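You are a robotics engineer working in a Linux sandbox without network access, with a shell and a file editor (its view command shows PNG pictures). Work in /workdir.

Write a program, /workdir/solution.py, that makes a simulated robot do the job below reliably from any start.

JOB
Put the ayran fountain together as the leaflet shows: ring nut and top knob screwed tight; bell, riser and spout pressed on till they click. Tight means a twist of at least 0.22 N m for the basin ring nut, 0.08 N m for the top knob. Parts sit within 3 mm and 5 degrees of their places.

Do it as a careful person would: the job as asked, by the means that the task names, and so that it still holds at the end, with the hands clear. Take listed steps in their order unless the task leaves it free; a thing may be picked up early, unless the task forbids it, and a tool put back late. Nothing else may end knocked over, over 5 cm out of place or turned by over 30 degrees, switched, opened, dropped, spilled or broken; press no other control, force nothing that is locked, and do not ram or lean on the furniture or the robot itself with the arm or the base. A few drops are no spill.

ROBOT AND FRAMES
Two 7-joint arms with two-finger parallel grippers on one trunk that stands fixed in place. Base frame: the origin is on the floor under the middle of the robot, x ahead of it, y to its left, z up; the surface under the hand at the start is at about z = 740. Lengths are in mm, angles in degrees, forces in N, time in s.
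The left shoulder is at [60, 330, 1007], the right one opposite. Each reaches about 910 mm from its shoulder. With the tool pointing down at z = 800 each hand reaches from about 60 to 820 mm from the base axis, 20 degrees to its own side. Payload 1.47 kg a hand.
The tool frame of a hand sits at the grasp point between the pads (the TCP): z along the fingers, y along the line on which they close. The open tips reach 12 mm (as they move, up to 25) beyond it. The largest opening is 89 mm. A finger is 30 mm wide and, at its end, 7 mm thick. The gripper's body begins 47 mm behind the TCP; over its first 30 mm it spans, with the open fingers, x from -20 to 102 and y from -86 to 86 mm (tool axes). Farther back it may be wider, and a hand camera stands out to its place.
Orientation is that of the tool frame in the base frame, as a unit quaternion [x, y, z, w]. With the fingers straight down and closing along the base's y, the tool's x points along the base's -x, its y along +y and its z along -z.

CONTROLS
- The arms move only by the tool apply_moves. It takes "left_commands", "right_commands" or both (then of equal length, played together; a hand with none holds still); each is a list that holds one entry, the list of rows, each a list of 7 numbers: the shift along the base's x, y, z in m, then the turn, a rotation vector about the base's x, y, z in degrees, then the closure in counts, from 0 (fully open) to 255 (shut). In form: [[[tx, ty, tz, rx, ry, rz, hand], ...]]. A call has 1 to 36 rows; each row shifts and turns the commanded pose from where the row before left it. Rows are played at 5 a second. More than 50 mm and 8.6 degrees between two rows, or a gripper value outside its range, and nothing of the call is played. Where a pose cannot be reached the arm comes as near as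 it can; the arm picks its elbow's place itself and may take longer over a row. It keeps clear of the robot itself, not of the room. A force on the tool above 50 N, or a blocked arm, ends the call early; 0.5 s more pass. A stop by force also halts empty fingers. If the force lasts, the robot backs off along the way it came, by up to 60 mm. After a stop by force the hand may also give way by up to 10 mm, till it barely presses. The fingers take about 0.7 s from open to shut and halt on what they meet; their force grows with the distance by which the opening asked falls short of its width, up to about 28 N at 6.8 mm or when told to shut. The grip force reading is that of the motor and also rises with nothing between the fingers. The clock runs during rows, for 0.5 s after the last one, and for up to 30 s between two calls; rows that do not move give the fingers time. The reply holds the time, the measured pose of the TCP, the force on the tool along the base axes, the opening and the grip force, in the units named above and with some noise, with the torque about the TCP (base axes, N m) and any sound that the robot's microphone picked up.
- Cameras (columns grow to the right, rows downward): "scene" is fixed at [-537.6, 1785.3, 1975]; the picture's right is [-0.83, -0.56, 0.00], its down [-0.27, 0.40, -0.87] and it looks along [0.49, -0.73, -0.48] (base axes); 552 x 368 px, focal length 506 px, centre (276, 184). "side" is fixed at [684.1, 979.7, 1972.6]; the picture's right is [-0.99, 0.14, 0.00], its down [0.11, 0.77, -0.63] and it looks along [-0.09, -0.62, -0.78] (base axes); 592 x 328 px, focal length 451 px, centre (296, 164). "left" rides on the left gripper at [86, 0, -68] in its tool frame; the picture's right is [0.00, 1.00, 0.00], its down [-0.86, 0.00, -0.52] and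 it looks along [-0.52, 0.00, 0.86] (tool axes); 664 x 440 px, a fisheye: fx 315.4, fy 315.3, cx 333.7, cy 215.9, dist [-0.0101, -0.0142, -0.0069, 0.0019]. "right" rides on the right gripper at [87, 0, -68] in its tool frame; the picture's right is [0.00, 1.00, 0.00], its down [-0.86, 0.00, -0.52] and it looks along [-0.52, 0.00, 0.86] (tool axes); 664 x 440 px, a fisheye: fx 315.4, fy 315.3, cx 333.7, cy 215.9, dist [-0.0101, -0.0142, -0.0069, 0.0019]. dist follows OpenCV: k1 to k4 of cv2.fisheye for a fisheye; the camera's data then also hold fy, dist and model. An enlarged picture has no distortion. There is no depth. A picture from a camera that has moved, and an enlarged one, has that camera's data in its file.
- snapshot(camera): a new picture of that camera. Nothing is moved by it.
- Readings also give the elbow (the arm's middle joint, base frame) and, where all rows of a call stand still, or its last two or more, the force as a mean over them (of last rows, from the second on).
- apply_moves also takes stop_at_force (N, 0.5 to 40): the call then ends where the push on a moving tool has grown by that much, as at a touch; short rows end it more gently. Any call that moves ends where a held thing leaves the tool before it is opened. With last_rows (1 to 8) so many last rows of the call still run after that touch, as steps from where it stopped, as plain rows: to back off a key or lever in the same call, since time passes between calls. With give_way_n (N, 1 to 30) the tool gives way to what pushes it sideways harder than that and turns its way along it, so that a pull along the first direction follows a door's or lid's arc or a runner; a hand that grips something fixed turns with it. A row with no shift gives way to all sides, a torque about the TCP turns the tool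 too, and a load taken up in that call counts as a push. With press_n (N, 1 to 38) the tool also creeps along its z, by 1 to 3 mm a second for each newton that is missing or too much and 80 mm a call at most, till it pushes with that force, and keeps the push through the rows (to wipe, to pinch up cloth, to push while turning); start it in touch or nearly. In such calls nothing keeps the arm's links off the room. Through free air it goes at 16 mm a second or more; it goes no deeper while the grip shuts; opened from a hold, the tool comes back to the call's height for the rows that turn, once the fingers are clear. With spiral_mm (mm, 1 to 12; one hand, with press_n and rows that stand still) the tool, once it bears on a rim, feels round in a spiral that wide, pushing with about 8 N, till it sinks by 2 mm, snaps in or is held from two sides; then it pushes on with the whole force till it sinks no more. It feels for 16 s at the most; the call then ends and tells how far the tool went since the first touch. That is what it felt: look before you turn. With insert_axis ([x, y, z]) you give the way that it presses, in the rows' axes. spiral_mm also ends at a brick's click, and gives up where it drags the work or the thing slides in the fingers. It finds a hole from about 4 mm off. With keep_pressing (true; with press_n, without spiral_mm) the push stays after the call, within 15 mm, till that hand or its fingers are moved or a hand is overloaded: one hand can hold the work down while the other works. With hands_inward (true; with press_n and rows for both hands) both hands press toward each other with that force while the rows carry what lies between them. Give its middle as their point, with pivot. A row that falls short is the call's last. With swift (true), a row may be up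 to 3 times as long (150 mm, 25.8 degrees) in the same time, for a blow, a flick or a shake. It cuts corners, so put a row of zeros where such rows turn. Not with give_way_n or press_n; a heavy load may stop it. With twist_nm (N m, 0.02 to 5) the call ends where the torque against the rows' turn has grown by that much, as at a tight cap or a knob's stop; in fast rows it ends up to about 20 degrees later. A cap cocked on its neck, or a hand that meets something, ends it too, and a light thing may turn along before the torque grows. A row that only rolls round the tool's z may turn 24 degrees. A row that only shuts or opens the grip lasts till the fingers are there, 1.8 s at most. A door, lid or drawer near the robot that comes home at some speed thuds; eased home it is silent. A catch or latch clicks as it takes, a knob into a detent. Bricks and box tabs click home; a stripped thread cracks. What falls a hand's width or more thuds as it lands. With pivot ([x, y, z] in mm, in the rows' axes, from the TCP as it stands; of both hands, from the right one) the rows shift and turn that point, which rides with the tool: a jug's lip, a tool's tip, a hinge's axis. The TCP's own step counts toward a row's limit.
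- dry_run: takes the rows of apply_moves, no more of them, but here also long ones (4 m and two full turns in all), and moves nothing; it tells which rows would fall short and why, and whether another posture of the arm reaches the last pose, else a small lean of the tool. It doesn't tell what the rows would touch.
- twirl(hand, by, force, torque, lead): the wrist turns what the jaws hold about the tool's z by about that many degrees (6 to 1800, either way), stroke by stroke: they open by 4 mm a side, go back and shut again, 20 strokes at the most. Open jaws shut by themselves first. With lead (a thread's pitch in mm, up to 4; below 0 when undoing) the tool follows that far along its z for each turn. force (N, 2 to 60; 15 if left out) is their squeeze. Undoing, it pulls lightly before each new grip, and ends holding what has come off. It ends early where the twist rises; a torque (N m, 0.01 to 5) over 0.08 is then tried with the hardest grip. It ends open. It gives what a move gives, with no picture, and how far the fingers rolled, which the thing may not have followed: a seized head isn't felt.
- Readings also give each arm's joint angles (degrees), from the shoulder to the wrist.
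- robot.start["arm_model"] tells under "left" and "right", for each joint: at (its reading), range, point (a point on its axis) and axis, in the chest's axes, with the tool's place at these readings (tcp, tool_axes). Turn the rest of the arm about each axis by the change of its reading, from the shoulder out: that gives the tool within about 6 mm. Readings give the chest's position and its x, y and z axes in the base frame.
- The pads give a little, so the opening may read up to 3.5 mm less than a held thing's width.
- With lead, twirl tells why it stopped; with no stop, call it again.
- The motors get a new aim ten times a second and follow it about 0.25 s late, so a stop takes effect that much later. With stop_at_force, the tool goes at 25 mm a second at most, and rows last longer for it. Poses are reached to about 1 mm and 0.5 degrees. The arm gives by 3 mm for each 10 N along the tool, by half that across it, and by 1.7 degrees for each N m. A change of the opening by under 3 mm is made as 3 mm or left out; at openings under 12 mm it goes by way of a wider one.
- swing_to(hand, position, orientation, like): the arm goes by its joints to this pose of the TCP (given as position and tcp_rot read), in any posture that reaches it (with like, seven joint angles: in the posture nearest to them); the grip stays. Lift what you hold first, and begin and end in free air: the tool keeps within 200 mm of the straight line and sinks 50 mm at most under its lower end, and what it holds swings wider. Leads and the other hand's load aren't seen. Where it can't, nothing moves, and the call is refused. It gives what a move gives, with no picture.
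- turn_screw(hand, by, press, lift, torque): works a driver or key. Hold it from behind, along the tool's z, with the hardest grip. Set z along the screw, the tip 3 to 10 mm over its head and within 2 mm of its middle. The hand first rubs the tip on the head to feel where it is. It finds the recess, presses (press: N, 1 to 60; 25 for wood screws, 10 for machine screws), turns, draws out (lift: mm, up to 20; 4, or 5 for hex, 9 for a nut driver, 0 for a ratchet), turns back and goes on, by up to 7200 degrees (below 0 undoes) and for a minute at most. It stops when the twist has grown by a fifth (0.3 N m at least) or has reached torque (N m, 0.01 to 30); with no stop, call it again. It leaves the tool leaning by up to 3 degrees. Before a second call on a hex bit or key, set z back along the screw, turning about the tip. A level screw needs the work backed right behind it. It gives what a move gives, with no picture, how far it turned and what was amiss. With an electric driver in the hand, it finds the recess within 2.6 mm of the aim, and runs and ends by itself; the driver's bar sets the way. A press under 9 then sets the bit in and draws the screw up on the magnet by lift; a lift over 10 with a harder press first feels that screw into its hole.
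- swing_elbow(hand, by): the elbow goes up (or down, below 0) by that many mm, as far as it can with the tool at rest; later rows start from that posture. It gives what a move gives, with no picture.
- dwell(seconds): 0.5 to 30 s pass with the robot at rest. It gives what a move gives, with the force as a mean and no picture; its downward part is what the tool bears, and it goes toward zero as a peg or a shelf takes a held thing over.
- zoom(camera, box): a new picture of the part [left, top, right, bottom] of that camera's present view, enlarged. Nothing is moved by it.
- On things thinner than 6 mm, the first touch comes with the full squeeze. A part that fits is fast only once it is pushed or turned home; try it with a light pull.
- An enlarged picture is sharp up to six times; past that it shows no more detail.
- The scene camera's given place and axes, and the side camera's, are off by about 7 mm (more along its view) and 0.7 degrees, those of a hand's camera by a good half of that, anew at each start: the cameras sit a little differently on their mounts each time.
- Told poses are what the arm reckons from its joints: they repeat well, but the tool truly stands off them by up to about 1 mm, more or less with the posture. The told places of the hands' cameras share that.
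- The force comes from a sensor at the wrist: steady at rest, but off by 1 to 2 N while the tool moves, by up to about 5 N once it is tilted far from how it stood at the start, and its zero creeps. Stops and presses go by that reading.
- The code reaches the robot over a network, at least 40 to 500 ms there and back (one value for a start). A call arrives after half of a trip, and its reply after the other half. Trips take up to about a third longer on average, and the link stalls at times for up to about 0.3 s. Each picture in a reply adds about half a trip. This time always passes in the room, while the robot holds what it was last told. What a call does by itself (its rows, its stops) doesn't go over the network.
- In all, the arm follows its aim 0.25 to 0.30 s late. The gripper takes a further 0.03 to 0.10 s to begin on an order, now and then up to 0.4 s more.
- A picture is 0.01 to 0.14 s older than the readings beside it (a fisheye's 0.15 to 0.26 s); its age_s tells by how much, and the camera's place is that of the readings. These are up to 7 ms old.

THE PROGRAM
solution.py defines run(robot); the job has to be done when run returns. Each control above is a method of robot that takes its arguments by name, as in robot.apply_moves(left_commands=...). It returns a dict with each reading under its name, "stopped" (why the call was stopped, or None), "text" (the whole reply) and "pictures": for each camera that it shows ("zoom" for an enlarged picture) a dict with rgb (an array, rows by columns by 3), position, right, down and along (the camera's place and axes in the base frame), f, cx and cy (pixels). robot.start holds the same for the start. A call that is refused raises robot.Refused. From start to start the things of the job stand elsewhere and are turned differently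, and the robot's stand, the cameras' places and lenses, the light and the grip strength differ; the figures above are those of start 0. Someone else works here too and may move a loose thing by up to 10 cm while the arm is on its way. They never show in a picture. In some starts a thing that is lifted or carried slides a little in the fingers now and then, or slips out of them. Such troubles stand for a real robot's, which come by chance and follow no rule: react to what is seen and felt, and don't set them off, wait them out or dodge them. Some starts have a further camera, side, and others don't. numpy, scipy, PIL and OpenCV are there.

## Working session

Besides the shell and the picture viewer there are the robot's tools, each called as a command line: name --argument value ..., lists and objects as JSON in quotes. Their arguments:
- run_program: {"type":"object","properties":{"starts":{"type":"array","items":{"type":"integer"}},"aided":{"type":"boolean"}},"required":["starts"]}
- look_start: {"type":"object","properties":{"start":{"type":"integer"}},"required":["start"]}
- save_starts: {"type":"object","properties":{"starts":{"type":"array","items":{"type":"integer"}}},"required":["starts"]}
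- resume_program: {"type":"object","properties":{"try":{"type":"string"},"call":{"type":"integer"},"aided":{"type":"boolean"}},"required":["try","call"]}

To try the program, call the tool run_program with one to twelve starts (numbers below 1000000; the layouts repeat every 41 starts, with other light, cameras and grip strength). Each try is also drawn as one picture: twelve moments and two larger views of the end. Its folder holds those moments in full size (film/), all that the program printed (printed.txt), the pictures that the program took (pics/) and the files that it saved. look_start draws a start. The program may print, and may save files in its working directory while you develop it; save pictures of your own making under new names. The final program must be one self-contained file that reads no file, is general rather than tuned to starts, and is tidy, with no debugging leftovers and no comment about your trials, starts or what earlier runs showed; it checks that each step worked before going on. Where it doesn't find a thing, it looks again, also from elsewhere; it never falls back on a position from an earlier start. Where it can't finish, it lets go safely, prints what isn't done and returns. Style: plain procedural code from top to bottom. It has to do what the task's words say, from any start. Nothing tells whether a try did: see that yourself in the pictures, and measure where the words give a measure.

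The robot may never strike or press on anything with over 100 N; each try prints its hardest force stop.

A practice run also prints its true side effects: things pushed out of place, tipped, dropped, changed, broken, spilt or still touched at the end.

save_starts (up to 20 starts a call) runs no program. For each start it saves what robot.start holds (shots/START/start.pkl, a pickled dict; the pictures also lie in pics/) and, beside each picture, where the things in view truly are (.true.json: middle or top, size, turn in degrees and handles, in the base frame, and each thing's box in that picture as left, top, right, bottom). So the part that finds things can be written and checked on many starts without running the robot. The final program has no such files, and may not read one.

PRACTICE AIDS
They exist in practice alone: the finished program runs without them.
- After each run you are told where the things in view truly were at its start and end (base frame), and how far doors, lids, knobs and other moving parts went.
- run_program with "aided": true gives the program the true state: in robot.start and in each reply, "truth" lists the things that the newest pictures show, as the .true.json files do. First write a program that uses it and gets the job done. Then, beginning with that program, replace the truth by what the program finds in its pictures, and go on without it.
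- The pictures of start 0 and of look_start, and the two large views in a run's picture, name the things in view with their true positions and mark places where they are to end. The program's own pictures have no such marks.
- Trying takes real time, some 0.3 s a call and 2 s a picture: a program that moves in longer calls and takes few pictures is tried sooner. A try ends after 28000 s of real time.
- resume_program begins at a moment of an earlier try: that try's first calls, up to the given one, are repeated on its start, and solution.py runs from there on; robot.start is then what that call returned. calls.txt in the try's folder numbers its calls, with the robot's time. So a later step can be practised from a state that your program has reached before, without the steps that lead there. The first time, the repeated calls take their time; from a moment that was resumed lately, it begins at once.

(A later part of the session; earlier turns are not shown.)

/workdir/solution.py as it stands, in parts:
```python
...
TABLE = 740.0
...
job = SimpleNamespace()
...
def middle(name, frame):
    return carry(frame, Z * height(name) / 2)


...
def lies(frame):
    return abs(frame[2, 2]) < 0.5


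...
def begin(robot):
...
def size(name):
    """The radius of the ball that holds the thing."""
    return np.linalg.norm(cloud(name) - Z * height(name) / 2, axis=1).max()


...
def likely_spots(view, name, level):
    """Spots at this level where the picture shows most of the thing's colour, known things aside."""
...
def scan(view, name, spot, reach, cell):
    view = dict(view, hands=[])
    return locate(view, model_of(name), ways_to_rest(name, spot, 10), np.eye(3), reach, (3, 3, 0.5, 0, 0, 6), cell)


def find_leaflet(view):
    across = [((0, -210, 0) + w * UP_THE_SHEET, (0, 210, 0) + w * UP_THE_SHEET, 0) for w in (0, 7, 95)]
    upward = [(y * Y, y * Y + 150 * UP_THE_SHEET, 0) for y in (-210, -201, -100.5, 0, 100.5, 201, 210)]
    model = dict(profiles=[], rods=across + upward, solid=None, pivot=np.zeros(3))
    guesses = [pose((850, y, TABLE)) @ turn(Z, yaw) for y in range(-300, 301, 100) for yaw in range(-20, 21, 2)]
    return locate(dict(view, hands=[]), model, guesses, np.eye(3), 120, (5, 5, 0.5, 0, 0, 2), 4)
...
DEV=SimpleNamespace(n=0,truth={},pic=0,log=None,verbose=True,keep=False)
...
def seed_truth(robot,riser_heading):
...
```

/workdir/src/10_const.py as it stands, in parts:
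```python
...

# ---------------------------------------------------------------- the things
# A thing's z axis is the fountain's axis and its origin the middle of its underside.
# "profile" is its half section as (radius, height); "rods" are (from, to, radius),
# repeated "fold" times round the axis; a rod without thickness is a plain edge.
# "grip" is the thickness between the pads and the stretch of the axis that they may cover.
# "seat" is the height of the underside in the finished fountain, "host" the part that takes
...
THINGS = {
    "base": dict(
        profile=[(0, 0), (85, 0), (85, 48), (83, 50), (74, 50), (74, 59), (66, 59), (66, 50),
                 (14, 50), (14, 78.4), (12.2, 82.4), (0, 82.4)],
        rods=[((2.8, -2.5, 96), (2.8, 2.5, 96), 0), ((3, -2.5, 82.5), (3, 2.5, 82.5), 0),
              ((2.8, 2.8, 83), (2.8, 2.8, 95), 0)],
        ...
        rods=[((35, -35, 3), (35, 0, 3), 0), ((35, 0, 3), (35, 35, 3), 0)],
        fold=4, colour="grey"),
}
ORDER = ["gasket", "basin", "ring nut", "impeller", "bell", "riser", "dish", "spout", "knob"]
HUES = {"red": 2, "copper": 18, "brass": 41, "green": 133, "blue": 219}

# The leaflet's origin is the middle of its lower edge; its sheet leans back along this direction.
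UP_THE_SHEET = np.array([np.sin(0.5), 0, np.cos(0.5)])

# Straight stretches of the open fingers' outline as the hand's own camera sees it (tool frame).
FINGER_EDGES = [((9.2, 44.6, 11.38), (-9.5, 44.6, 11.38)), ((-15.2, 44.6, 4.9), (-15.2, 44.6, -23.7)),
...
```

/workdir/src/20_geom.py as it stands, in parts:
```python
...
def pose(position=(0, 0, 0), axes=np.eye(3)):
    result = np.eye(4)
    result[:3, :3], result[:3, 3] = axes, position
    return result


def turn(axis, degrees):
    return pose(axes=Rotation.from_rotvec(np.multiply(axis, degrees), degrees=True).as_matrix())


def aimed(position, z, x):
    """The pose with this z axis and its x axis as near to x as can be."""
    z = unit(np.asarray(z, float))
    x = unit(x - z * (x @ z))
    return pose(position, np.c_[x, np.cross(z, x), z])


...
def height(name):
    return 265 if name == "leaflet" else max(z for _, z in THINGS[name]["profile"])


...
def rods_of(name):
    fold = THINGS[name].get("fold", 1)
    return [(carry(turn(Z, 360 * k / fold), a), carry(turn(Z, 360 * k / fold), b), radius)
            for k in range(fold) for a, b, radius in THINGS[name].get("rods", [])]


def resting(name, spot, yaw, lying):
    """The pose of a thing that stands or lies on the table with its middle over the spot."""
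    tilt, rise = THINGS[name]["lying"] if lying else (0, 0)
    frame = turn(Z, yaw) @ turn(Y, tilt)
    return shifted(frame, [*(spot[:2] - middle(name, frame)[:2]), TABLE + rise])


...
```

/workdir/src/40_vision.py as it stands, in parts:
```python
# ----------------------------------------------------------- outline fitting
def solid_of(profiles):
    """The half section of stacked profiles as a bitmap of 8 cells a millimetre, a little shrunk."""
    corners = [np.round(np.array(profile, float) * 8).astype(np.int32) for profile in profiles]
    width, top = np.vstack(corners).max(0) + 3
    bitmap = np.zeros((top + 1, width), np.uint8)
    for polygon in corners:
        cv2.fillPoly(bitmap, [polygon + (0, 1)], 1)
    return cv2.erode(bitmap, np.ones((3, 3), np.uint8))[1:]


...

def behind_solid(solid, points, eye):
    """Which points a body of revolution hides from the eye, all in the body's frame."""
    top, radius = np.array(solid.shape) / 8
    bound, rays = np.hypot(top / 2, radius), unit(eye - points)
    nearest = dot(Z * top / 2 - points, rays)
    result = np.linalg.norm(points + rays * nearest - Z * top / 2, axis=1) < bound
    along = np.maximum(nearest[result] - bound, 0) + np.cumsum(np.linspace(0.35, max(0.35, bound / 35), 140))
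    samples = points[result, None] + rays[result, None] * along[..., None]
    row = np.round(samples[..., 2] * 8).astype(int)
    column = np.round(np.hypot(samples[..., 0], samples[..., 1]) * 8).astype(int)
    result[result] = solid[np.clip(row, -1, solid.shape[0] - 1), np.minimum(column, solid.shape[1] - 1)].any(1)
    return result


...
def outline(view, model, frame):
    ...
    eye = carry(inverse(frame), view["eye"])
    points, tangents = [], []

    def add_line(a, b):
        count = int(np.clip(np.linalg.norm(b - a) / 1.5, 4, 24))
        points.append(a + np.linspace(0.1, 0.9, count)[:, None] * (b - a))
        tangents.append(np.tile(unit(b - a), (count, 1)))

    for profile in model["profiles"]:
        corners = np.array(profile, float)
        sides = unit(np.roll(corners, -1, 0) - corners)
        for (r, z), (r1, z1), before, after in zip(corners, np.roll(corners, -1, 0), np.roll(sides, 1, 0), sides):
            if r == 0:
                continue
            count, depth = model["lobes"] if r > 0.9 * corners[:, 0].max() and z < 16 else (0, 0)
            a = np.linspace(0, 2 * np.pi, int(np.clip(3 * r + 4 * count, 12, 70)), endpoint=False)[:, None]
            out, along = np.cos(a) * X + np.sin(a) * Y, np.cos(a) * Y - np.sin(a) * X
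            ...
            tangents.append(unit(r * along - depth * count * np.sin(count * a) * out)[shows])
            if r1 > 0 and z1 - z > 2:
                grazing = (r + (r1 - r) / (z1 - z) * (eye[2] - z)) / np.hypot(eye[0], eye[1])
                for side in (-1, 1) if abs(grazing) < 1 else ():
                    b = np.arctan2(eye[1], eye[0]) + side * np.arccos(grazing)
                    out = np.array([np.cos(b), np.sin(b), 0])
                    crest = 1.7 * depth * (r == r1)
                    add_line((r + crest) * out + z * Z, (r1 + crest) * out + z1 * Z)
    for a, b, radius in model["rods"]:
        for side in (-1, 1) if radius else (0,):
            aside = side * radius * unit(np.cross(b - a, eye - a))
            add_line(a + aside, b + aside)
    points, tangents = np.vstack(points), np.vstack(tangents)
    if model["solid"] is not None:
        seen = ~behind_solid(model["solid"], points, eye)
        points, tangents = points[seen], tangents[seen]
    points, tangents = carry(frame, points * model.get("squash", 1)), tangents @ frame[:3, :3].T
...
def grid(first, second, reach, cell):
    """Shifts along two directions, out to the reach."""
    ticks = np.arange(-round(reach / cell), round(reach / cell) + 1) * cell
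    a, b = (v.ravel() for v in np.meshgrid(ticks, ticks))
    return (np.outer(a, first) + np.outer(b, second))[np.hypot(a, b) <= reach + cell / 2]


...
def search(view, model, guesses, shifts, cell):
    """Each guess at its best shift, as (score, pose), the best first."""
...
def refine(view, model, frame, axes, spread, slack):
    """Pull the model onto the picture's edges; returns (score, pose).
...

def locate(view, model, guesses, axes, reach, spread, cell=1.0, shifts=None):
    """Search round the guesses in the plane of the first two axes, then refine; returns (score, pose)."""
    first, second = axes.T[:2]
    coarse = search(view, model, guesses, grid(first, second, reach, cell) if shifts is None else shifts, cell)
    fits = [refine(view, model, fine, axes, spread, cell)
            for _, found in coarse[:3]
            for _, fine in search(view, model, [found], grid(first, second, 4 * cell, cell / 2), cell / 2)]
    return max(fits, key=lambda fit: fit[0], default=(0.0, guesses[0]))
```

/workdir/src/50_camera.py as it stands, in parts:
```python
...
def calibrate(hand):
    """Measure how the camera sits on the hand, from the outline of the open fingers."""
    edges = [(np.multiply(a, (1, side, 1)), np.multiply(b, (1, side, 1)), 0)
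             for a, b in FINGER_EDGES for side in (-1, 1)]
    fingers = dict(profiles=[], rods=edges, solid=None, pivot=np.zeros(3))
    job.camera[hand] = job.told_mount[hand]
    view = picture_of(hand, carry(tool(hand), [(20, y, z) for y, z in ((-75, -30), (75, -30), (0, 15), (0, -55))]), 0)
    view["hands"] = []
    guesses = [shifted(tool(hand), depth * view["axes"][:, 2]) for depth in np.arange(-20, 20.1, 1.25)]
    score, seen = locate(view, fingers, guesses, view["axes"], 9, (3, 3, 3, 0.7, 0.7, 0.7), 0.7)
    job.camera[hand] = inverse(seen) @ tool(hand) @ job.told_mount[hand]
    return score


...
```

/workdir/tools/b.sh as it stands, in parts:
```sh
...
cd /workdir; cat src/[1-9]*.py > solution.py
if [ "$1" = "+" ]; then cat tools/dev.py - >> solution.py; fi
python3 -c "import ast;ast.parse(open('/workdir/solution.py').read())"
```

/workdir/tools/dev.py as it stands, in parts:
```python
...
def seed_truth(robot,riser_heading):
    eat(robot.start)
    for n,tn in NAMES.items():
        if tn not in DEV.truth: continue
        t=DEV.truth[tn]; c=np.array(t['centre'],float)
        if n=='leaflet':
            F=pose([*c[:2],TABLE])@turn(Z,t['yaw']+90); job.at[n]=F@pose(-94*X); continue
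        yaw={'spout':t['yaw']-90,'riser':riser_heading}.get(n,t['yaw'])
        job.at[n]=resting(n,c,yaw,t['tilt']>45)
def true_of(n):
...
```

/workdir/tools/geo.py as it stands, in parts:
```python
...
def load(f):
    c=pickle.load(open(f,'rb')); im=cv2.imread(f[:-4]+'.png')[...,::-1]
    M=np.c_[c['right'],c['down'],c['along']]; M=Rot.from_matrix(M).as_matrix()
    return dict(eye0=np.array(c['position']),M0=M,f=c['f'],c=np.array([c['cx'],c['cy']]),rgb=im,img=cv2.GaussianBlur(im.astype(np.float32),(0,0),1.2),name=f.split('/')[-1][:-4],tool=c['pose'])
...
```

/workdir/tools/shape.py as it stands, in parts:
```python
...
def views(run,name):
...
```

View /tmp/m.png

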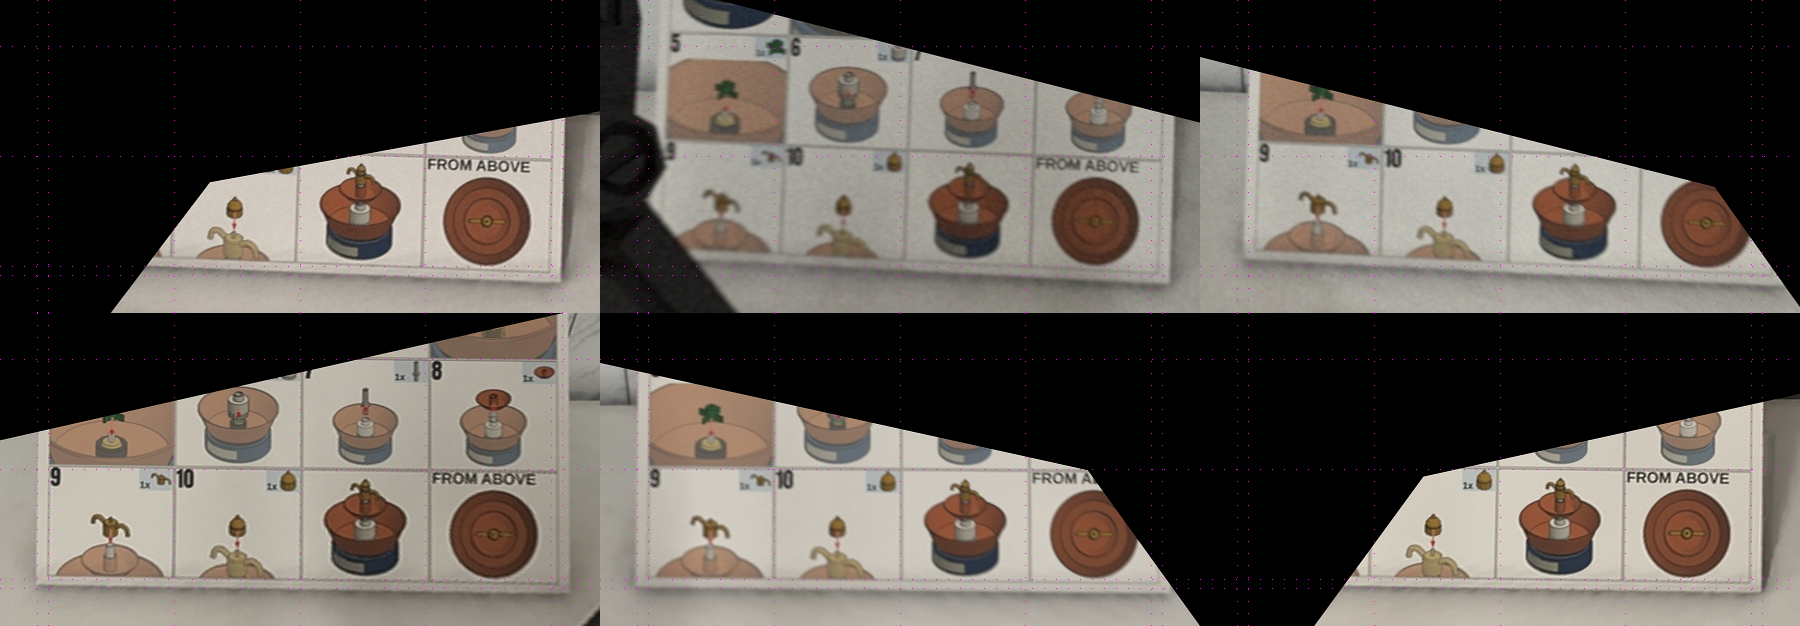

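```bash
cd /workdir; cat > /tmp/s.py <<'E'
import sys,pickle,glob,time; sys.path.insert(0,'/workdir')
import os; os.chdir('/tmp')
import numpy as np, cv2
from solution import *
for d in sorted(glob.glob('/workdir/runs/022_*'))[int(sys.argv[1])::2]:
    V,T,_=pickle.load(open(d+'/views.pkl','rb')); t0=time.time()
    s=int(d.split('start')[1]); r=SimpleNamespace(start=pickle.load(open(f'/workdir/shots/{s}/start.pkl','rb')))
    begin(r); DEV.truth=T; seed_truth(r,60); true=dict(job.at); job.at={}
    for v in V:
        v['fields']={}; v['smooth']=cv2.GaussianBlur(v['rgb'].astype(np.float32),(0,0),1.2)
    job.at['leaflet']=max((find_leaflet(v) for v in V[::2]),key=lambda x:x[0])[1]
    out=[]
    for n in ['base','basin','dish','gasket','impeller','spout','knob','ring nut','bell','stand','riser']:
        good=[];bad=[];rank=[]
        for v in V:
            for k,spot in enumerate(likely_spots(v,n,TABLE)[:3]):
                if abs(spot[1]-v['eye'][1])>330: continue
                sc,F=scan(v,n,spot,10+0.4*size(n),2)
                ok=n in true and np.linalg.norm((middle(n,F)-middle(n,true[n]))[:2])<8 and lies(F)==lies(true[n])
                (good if ok else bad).append((sc,F,k))
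        g=max(good,key=lambda x:x[0],default=(0,None,9)); b=max(bad,key=lambda x:x[0],default=(0,None,9))
        out.append('%s %.2f/%.2f#%d'%(n[:4],g[0],b[0],g[2]))
        job.at[n]=max(g,b,key=lambda x:x[0])[1]
    print(s,*out,'%.0fs'%(time.time()-t0),flush=True)
E
(python3 /tmp/s.py 0 & python3 /tmp/s.py 1; wait)
```

```text
12 base 0.83/0.00#0 basi 0.96/0.47#0 dish 0.73/0.00#0 gask 0.98/0.00#0 impe 0.28/0.00#0 spou 0.74/0.42#0 knob 0.00/0.67#9 ring 0.79/0.49#1 bell 0.80/0.57#2 stan 0.91/0.27#1 rise 0.76/0.47#0 25s
1 base 0.87/0.00#0 basi 0.96/0.39#0 dish 0.85/0.00#0 gask 0.98/0.00#0 impe 0.23/0.00#0 spou 0.69/0.61#0 knob 0.00/0.65#9 ring 0.79/0.25#2 bell 0.91/0.60#0 stan 0.92/0.30#1 rise 0.59/0.40#0 27s
27 base 0.81/0.49#0 basi 0.97/0.21#0 dish 0.81/0.00#0 gask 0.98/0.00#0 impe 0.00/0.26#9 spou 0.63/0.40#0 knob 0.00/0.64#9 ring 0.84/0.55#0 bell 0.75/0.62#0 stan 0.92/0.29#0 rise 0.62/0.41#0 23s
20 base 0.85/0.00#0 basi 0.91/0.33#0 dish 0.77/0.00#0 gask 0.96/0.00#0 impe 0.56/0.00#0 spou 0.77/0.34#0 knob 0.00/0.63#9 ring 0.80/0.71#0 bell 0.89/0.59#1 stan 0.94/0.25#1 rise 0.57/0.34#0 27s
30 base 0.84/0.00#0 basi 0.97/0.34#0 dish 0.78/0.00#0 gask 0.97/0.00#0 impe 0.43/0.00#0 spou 0.64/0.39#0 knob 0.00/0.59#9 ring 0.84/0.29#0 bell 0.82/0.60#0 stan 0.94/0.25#1 rise 0.36/0.41#0 18s
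29 base 0.85/0.00#0 basi 0.99/0.33#0 dish 0.76/0.26#0 gask 0.98/0.00#0 impe 0.49/0.00#0 spou 0.74/0.45#0 knob 0.00/0.67#9 ring 0.81/0.60#1 bell 0.66/0.59#0 stan 0.91/0.37#0 rise 0.58/0.48#0 26s
35 base 0.88/0.41#0 basi 0.98/0.34#0 dish 0.65/0.00#0 gask 0.98/0.00#0 impe 0.33/0.00#0 spou 0.62/0.35#0 knob 0.00/0.72#9 ring 0.87/0.11#2 bell 0.85/0.62#0 stan 0.91/0.31#0 rise 0.69/0.47#0 19s
33 base 0.88/0.33#0 basi 0.98/0.27#0 dish 0.70/0.00#0 gask 0.98/0.00#0 impe 0.53/0.00#0 spou 0.70/0.55#0 knob 0.76/0.66#0 ring 0.77/0.55#1 bell 0.80/0.63#0 stan 0.92/0.29#0 rise 0.64/0.50#0 24s
37 base 0.85/0.00#0 basi 0.97/0.29#0 dish 0.78/0.00#0 gask 0.97/0.00#0 impe 0.39/0.00#0 spou 0.62/0.37#0 knob 0.58/0.47#0 ring 0.86/0.25#2 bell 0.82/0.59#0 stan 0.92/0.29#1 rise 0.65/0.44#1 27s
36 base 0.85/0.00#0 basi 0.92/0.29#0 dish 0.76/0.00#0 gask 0.97/0.00#0 impe 0.42/0.00#0 spou 0.75/0.42#0 knob 0.49/0.65#0 ring 0.62/0.53#0 bell 0.70/0.63#0 stan 0.95/0.26#0 rise 0.62/0.40#0 29s
5 base 0.87/0.31#0 basi 0.97/0.25#0 dish 0.86/0.00#0 gask 0.98/0.00#0 impe 0.48/0.00#0 spou 0.74/0.35#0 knob 0.57/0.58#0 ring 0.84/0.79#0 bell 0.83/0.59#1 stan 0.92/0.28#0 rise 0.48/0.42#0 25s
40 base 0.92/0.50#0 basi 0.98/0.24#0 dish 0.69/0.00#0 gask 0.98/0.00#0 impe 0.28/0.00#0 spou 0.80/0.41#0 knob 0.00/0.70#9 ring 0.82/0.55#2 bell 0.82/0.61#1 stan 0.92/0.31#1 rise 0.65/0.46#1 13s
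```

```bash
cd /workdir; cp -r src /tmp/src_bak1; python3 - <<'E'
def sub(p,a,b,n=1):
    s=open(p).read(); assert a in s,(p,a); open(p,'w').write(s.replace(a,b))
C='src/10_const.py'
s=open(C).read()
i=s.index("# The leaflet's origin"); j=s.index("# Straight stretches")
s=s[:i]+s[j:]
s=s.replace('''# ---------------------------------------------------------------- the things
''','''# ---------------------------------------------------------------- the things
# The leaflet's origin is the middle of its lower edge; its sheet leans back along this direction.
UP_THE_SHEET = np.array([np.sin(0.5), 0, np.cos(0.5)])

''')
s=s.replace('''        fold=4, colour="grey"),
}''','''        fold=4, colour="grey"),
    "leaflet": dict(
        profile=[],
        rods=[(w * UP_THE_SHEET - 210 * Y, w * UP_THE_SHEET + 210 * Y, 0) for w in (0, 7, 95)]
        + [(y * Y, y * Y + 150 * UP_THE_SHEET, 0) for y in (-210, -201, -100.5, 0, 100.5, 201, 210)]),
}''')
open(C,'w').write(s)
sub('src/20_geom.py','''    return 265 if name == "leaflet" else max(z for _, z in THINGS[name]["profile"])''','''    return max((z for _, z in THINGS[name]["profile"]), default=0)''')
sub('src/20_geom.py','''def resting(name, spot, yaw, lying):
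    """The pose of a thing that stands or lies on the table with its middle over the spot."""''','''def resting(name, spot, yaw, lying):
    """The pose of a thing that stands or lies on the spot with its middle over it."""''')
sub('src/20_geom.py','TABLE + rise])','spot[2] + rise])')
sub('tools/dev.py',"resting(n,c,yaw,t['tilt']>45)","resting(n,np.r_[c[:2],TABLE],yaw,t['tilt']>45)")
V='src/40_vision.py'
s=open(V).read()
i=s.index("def solid_of"); j=s.index("def behind_solid")
s=s[:i]+'''def solid_of(profile):
    """The half section as a bitmap of 8 cells a millimetre, a little shrunk."""
    corners = np.round(np.array(profile, float) * 8).astype(np.int32)
    radius, top = corners.max(0) + 3
    bitmap = cv2.fillPoly(np.zeros((top + 1, radius), np.uint8), [corners + (0, 1)], 1)
    return cv2.erode(bitmap, np.ones((3, 3), np.uint8))[1:]


def model_of(name):
    if name not in job.models:
        profile = THINGS[name]["profile"]
        job.models[name] = dict(profile=profile, rods=rods_of(name), solid=solid_of(profile) if profile else None,
                                lobes=THINGS[name].get("lobes", (0, 0)), pivot=Z * height(name) / 2)
    return job.models[name]


'''+s[j:]
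i=s.index('    for profile in model["profiles"]:'); j=s.index('    for a, b, radius in model["rods"]:')
body=s[i:j].split('\n')[1:]
body='\n'.join(l[4:] if l.startswith('    ') else l for l in body).replace('np.array(profile, float)','np.array(model["profile"], float).reshape(-1, 2)')
s=s[:i]+body+s[j:]
i=s.index("def locate(")
s=s[:i]+'''def locate(view, model, guesses, axes, reach, spread, cell=1.0):
    """Search round the guesses in the plane of the first two axes, then refine; returns (score, pose)."""
    first, second = axes.T[:2]
    lobes = model["lobes"][0]
    spins = [turn(Z, 90 * k / lobes) for k in range(4)] if lobes else [pose()]
    fits = []
    for _, rough in search(view, model, guesses, grid(first, second, reach, cell), cell)[:3]:
        nearby = grid(first, second, 4 * cell, cell / 2)
        for _, fine in search(view, model, [rough @ spin for spin in spins], nearby, cell / 2)[:1]:
            score, fit = refine(view, model, fine, axes, spread, cell)
            fits.append((score, aimed(fit[:3, 3], fit[:3, 2], rough[:3, 0]) if lobes else fit))
    return best_of(fits)


def best_of(fits):
    return max(fits, key=lambda fit: fit[0], default=(0.0, None))
'''
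open(V,'w').write(s)
sub('src/50_camera.py','fingers = dict(profiles=[], rods=edges, solid=None, pivot=np.zeros(3))','fingers = dict(profile=[], rods=edges, solid=None, lobes=(0, 0), pivot=np.zeros(3))')
E
sed -n 55,100p src/40_vision.py
```

```text
    eye = carry(inverse(frame), view["eye"])
    points, tangents = [], []

    def add_line(a, b):
        count = int(np.clip(np.linalg.norm(b - a) / 1.5, 4, 24))
        points.append(a + np.linspace(0.1, 0.9, count)[:, None] * (b - a))
        tangents.append(np.tile(unit(b - a), (count, 1)))

    corners = np.array(model["profile"], float).reshape(-1, 2)
    sides = unit(np.roll(corners, -1, 0) - corners)
    for (r, z), (r1, z1), before, after in zip(corners, np.roll(corners, -1, 0), np.roll(sides, 1, 0), sides):
        if r == 0:
            continue
        count, depth = model["lobes"] if r > 0.9 * corners[:, 0].max() and z < 16 else (0, 0)
        a = np.linspace(0, 2 * np.pi, int(np.clip(3 * r + 4 * count, 12, 70)), endpoint=False)[:, None]
        out, along = np.cos(a) * X + np.sin(a) * Y, np.cos(a) * Y - np.sin(a) * X
        ring = (r + depth * (1 + np.cos(count * a))) * out + z * Z
        facing = [dot(eye - ring, rise * out - spread * Z)[:, 0] > 0 for spread, rise in (before, after)]
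        shows = (count > 0 or angle(before, after) > 42) | (facing[0] != facing[1])
        points.append(ring[shows])
        tangents.append(unit(r * along - depth * count * np.sin(count * a) * out)[shows])
        if r1 > 0 and z1 - z > 2:
            grazing = (r + (r1 - r) / (z1 - z) * (eye[2] - z)) / np.hypot(eye[0], eye[1])
            for side in (-1, 1) if abs(grazing) < 1 else ():
                b = np.arctan2(eye[1], eye[0]) + side * np.arccos(grazing)
                out = np.array([np.cos(b), np.sin(b), 0])
                crest = 1.7 * depth * (r == r1)
                add_line((r + crest) * out + z * Z, (r1 + crest) * out + z1 * Z)
    for a, b, radius in model["rods"]:
        for side in (-1, 1) if radius else (0,):
            aside = side * radius * unit(np.cross(b - a, eye - a))
            add_line(a + aside, b + aside)
    points, tangents = np.vstack(points), np.vstack(tangents)
    if model["solid"] is not None:
        seen = ~behind_solid(model["solid"], points, eye)
        points, tangents = points[seen], tangents[seen]
    points, tangents = carry(frame, points * model.get("squash", 1)), tangents @ frame[:3, :3].T
    seen = ~hidden(view, points)
    return points[seen], tangents[seen]


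def project(view, points):
    local = (points - view["eye"]) @ view["axes"]
    return view["centre"] + view["f"] * local[..., :2] / np.maximum(local[..., 2:], 1e-3)
```

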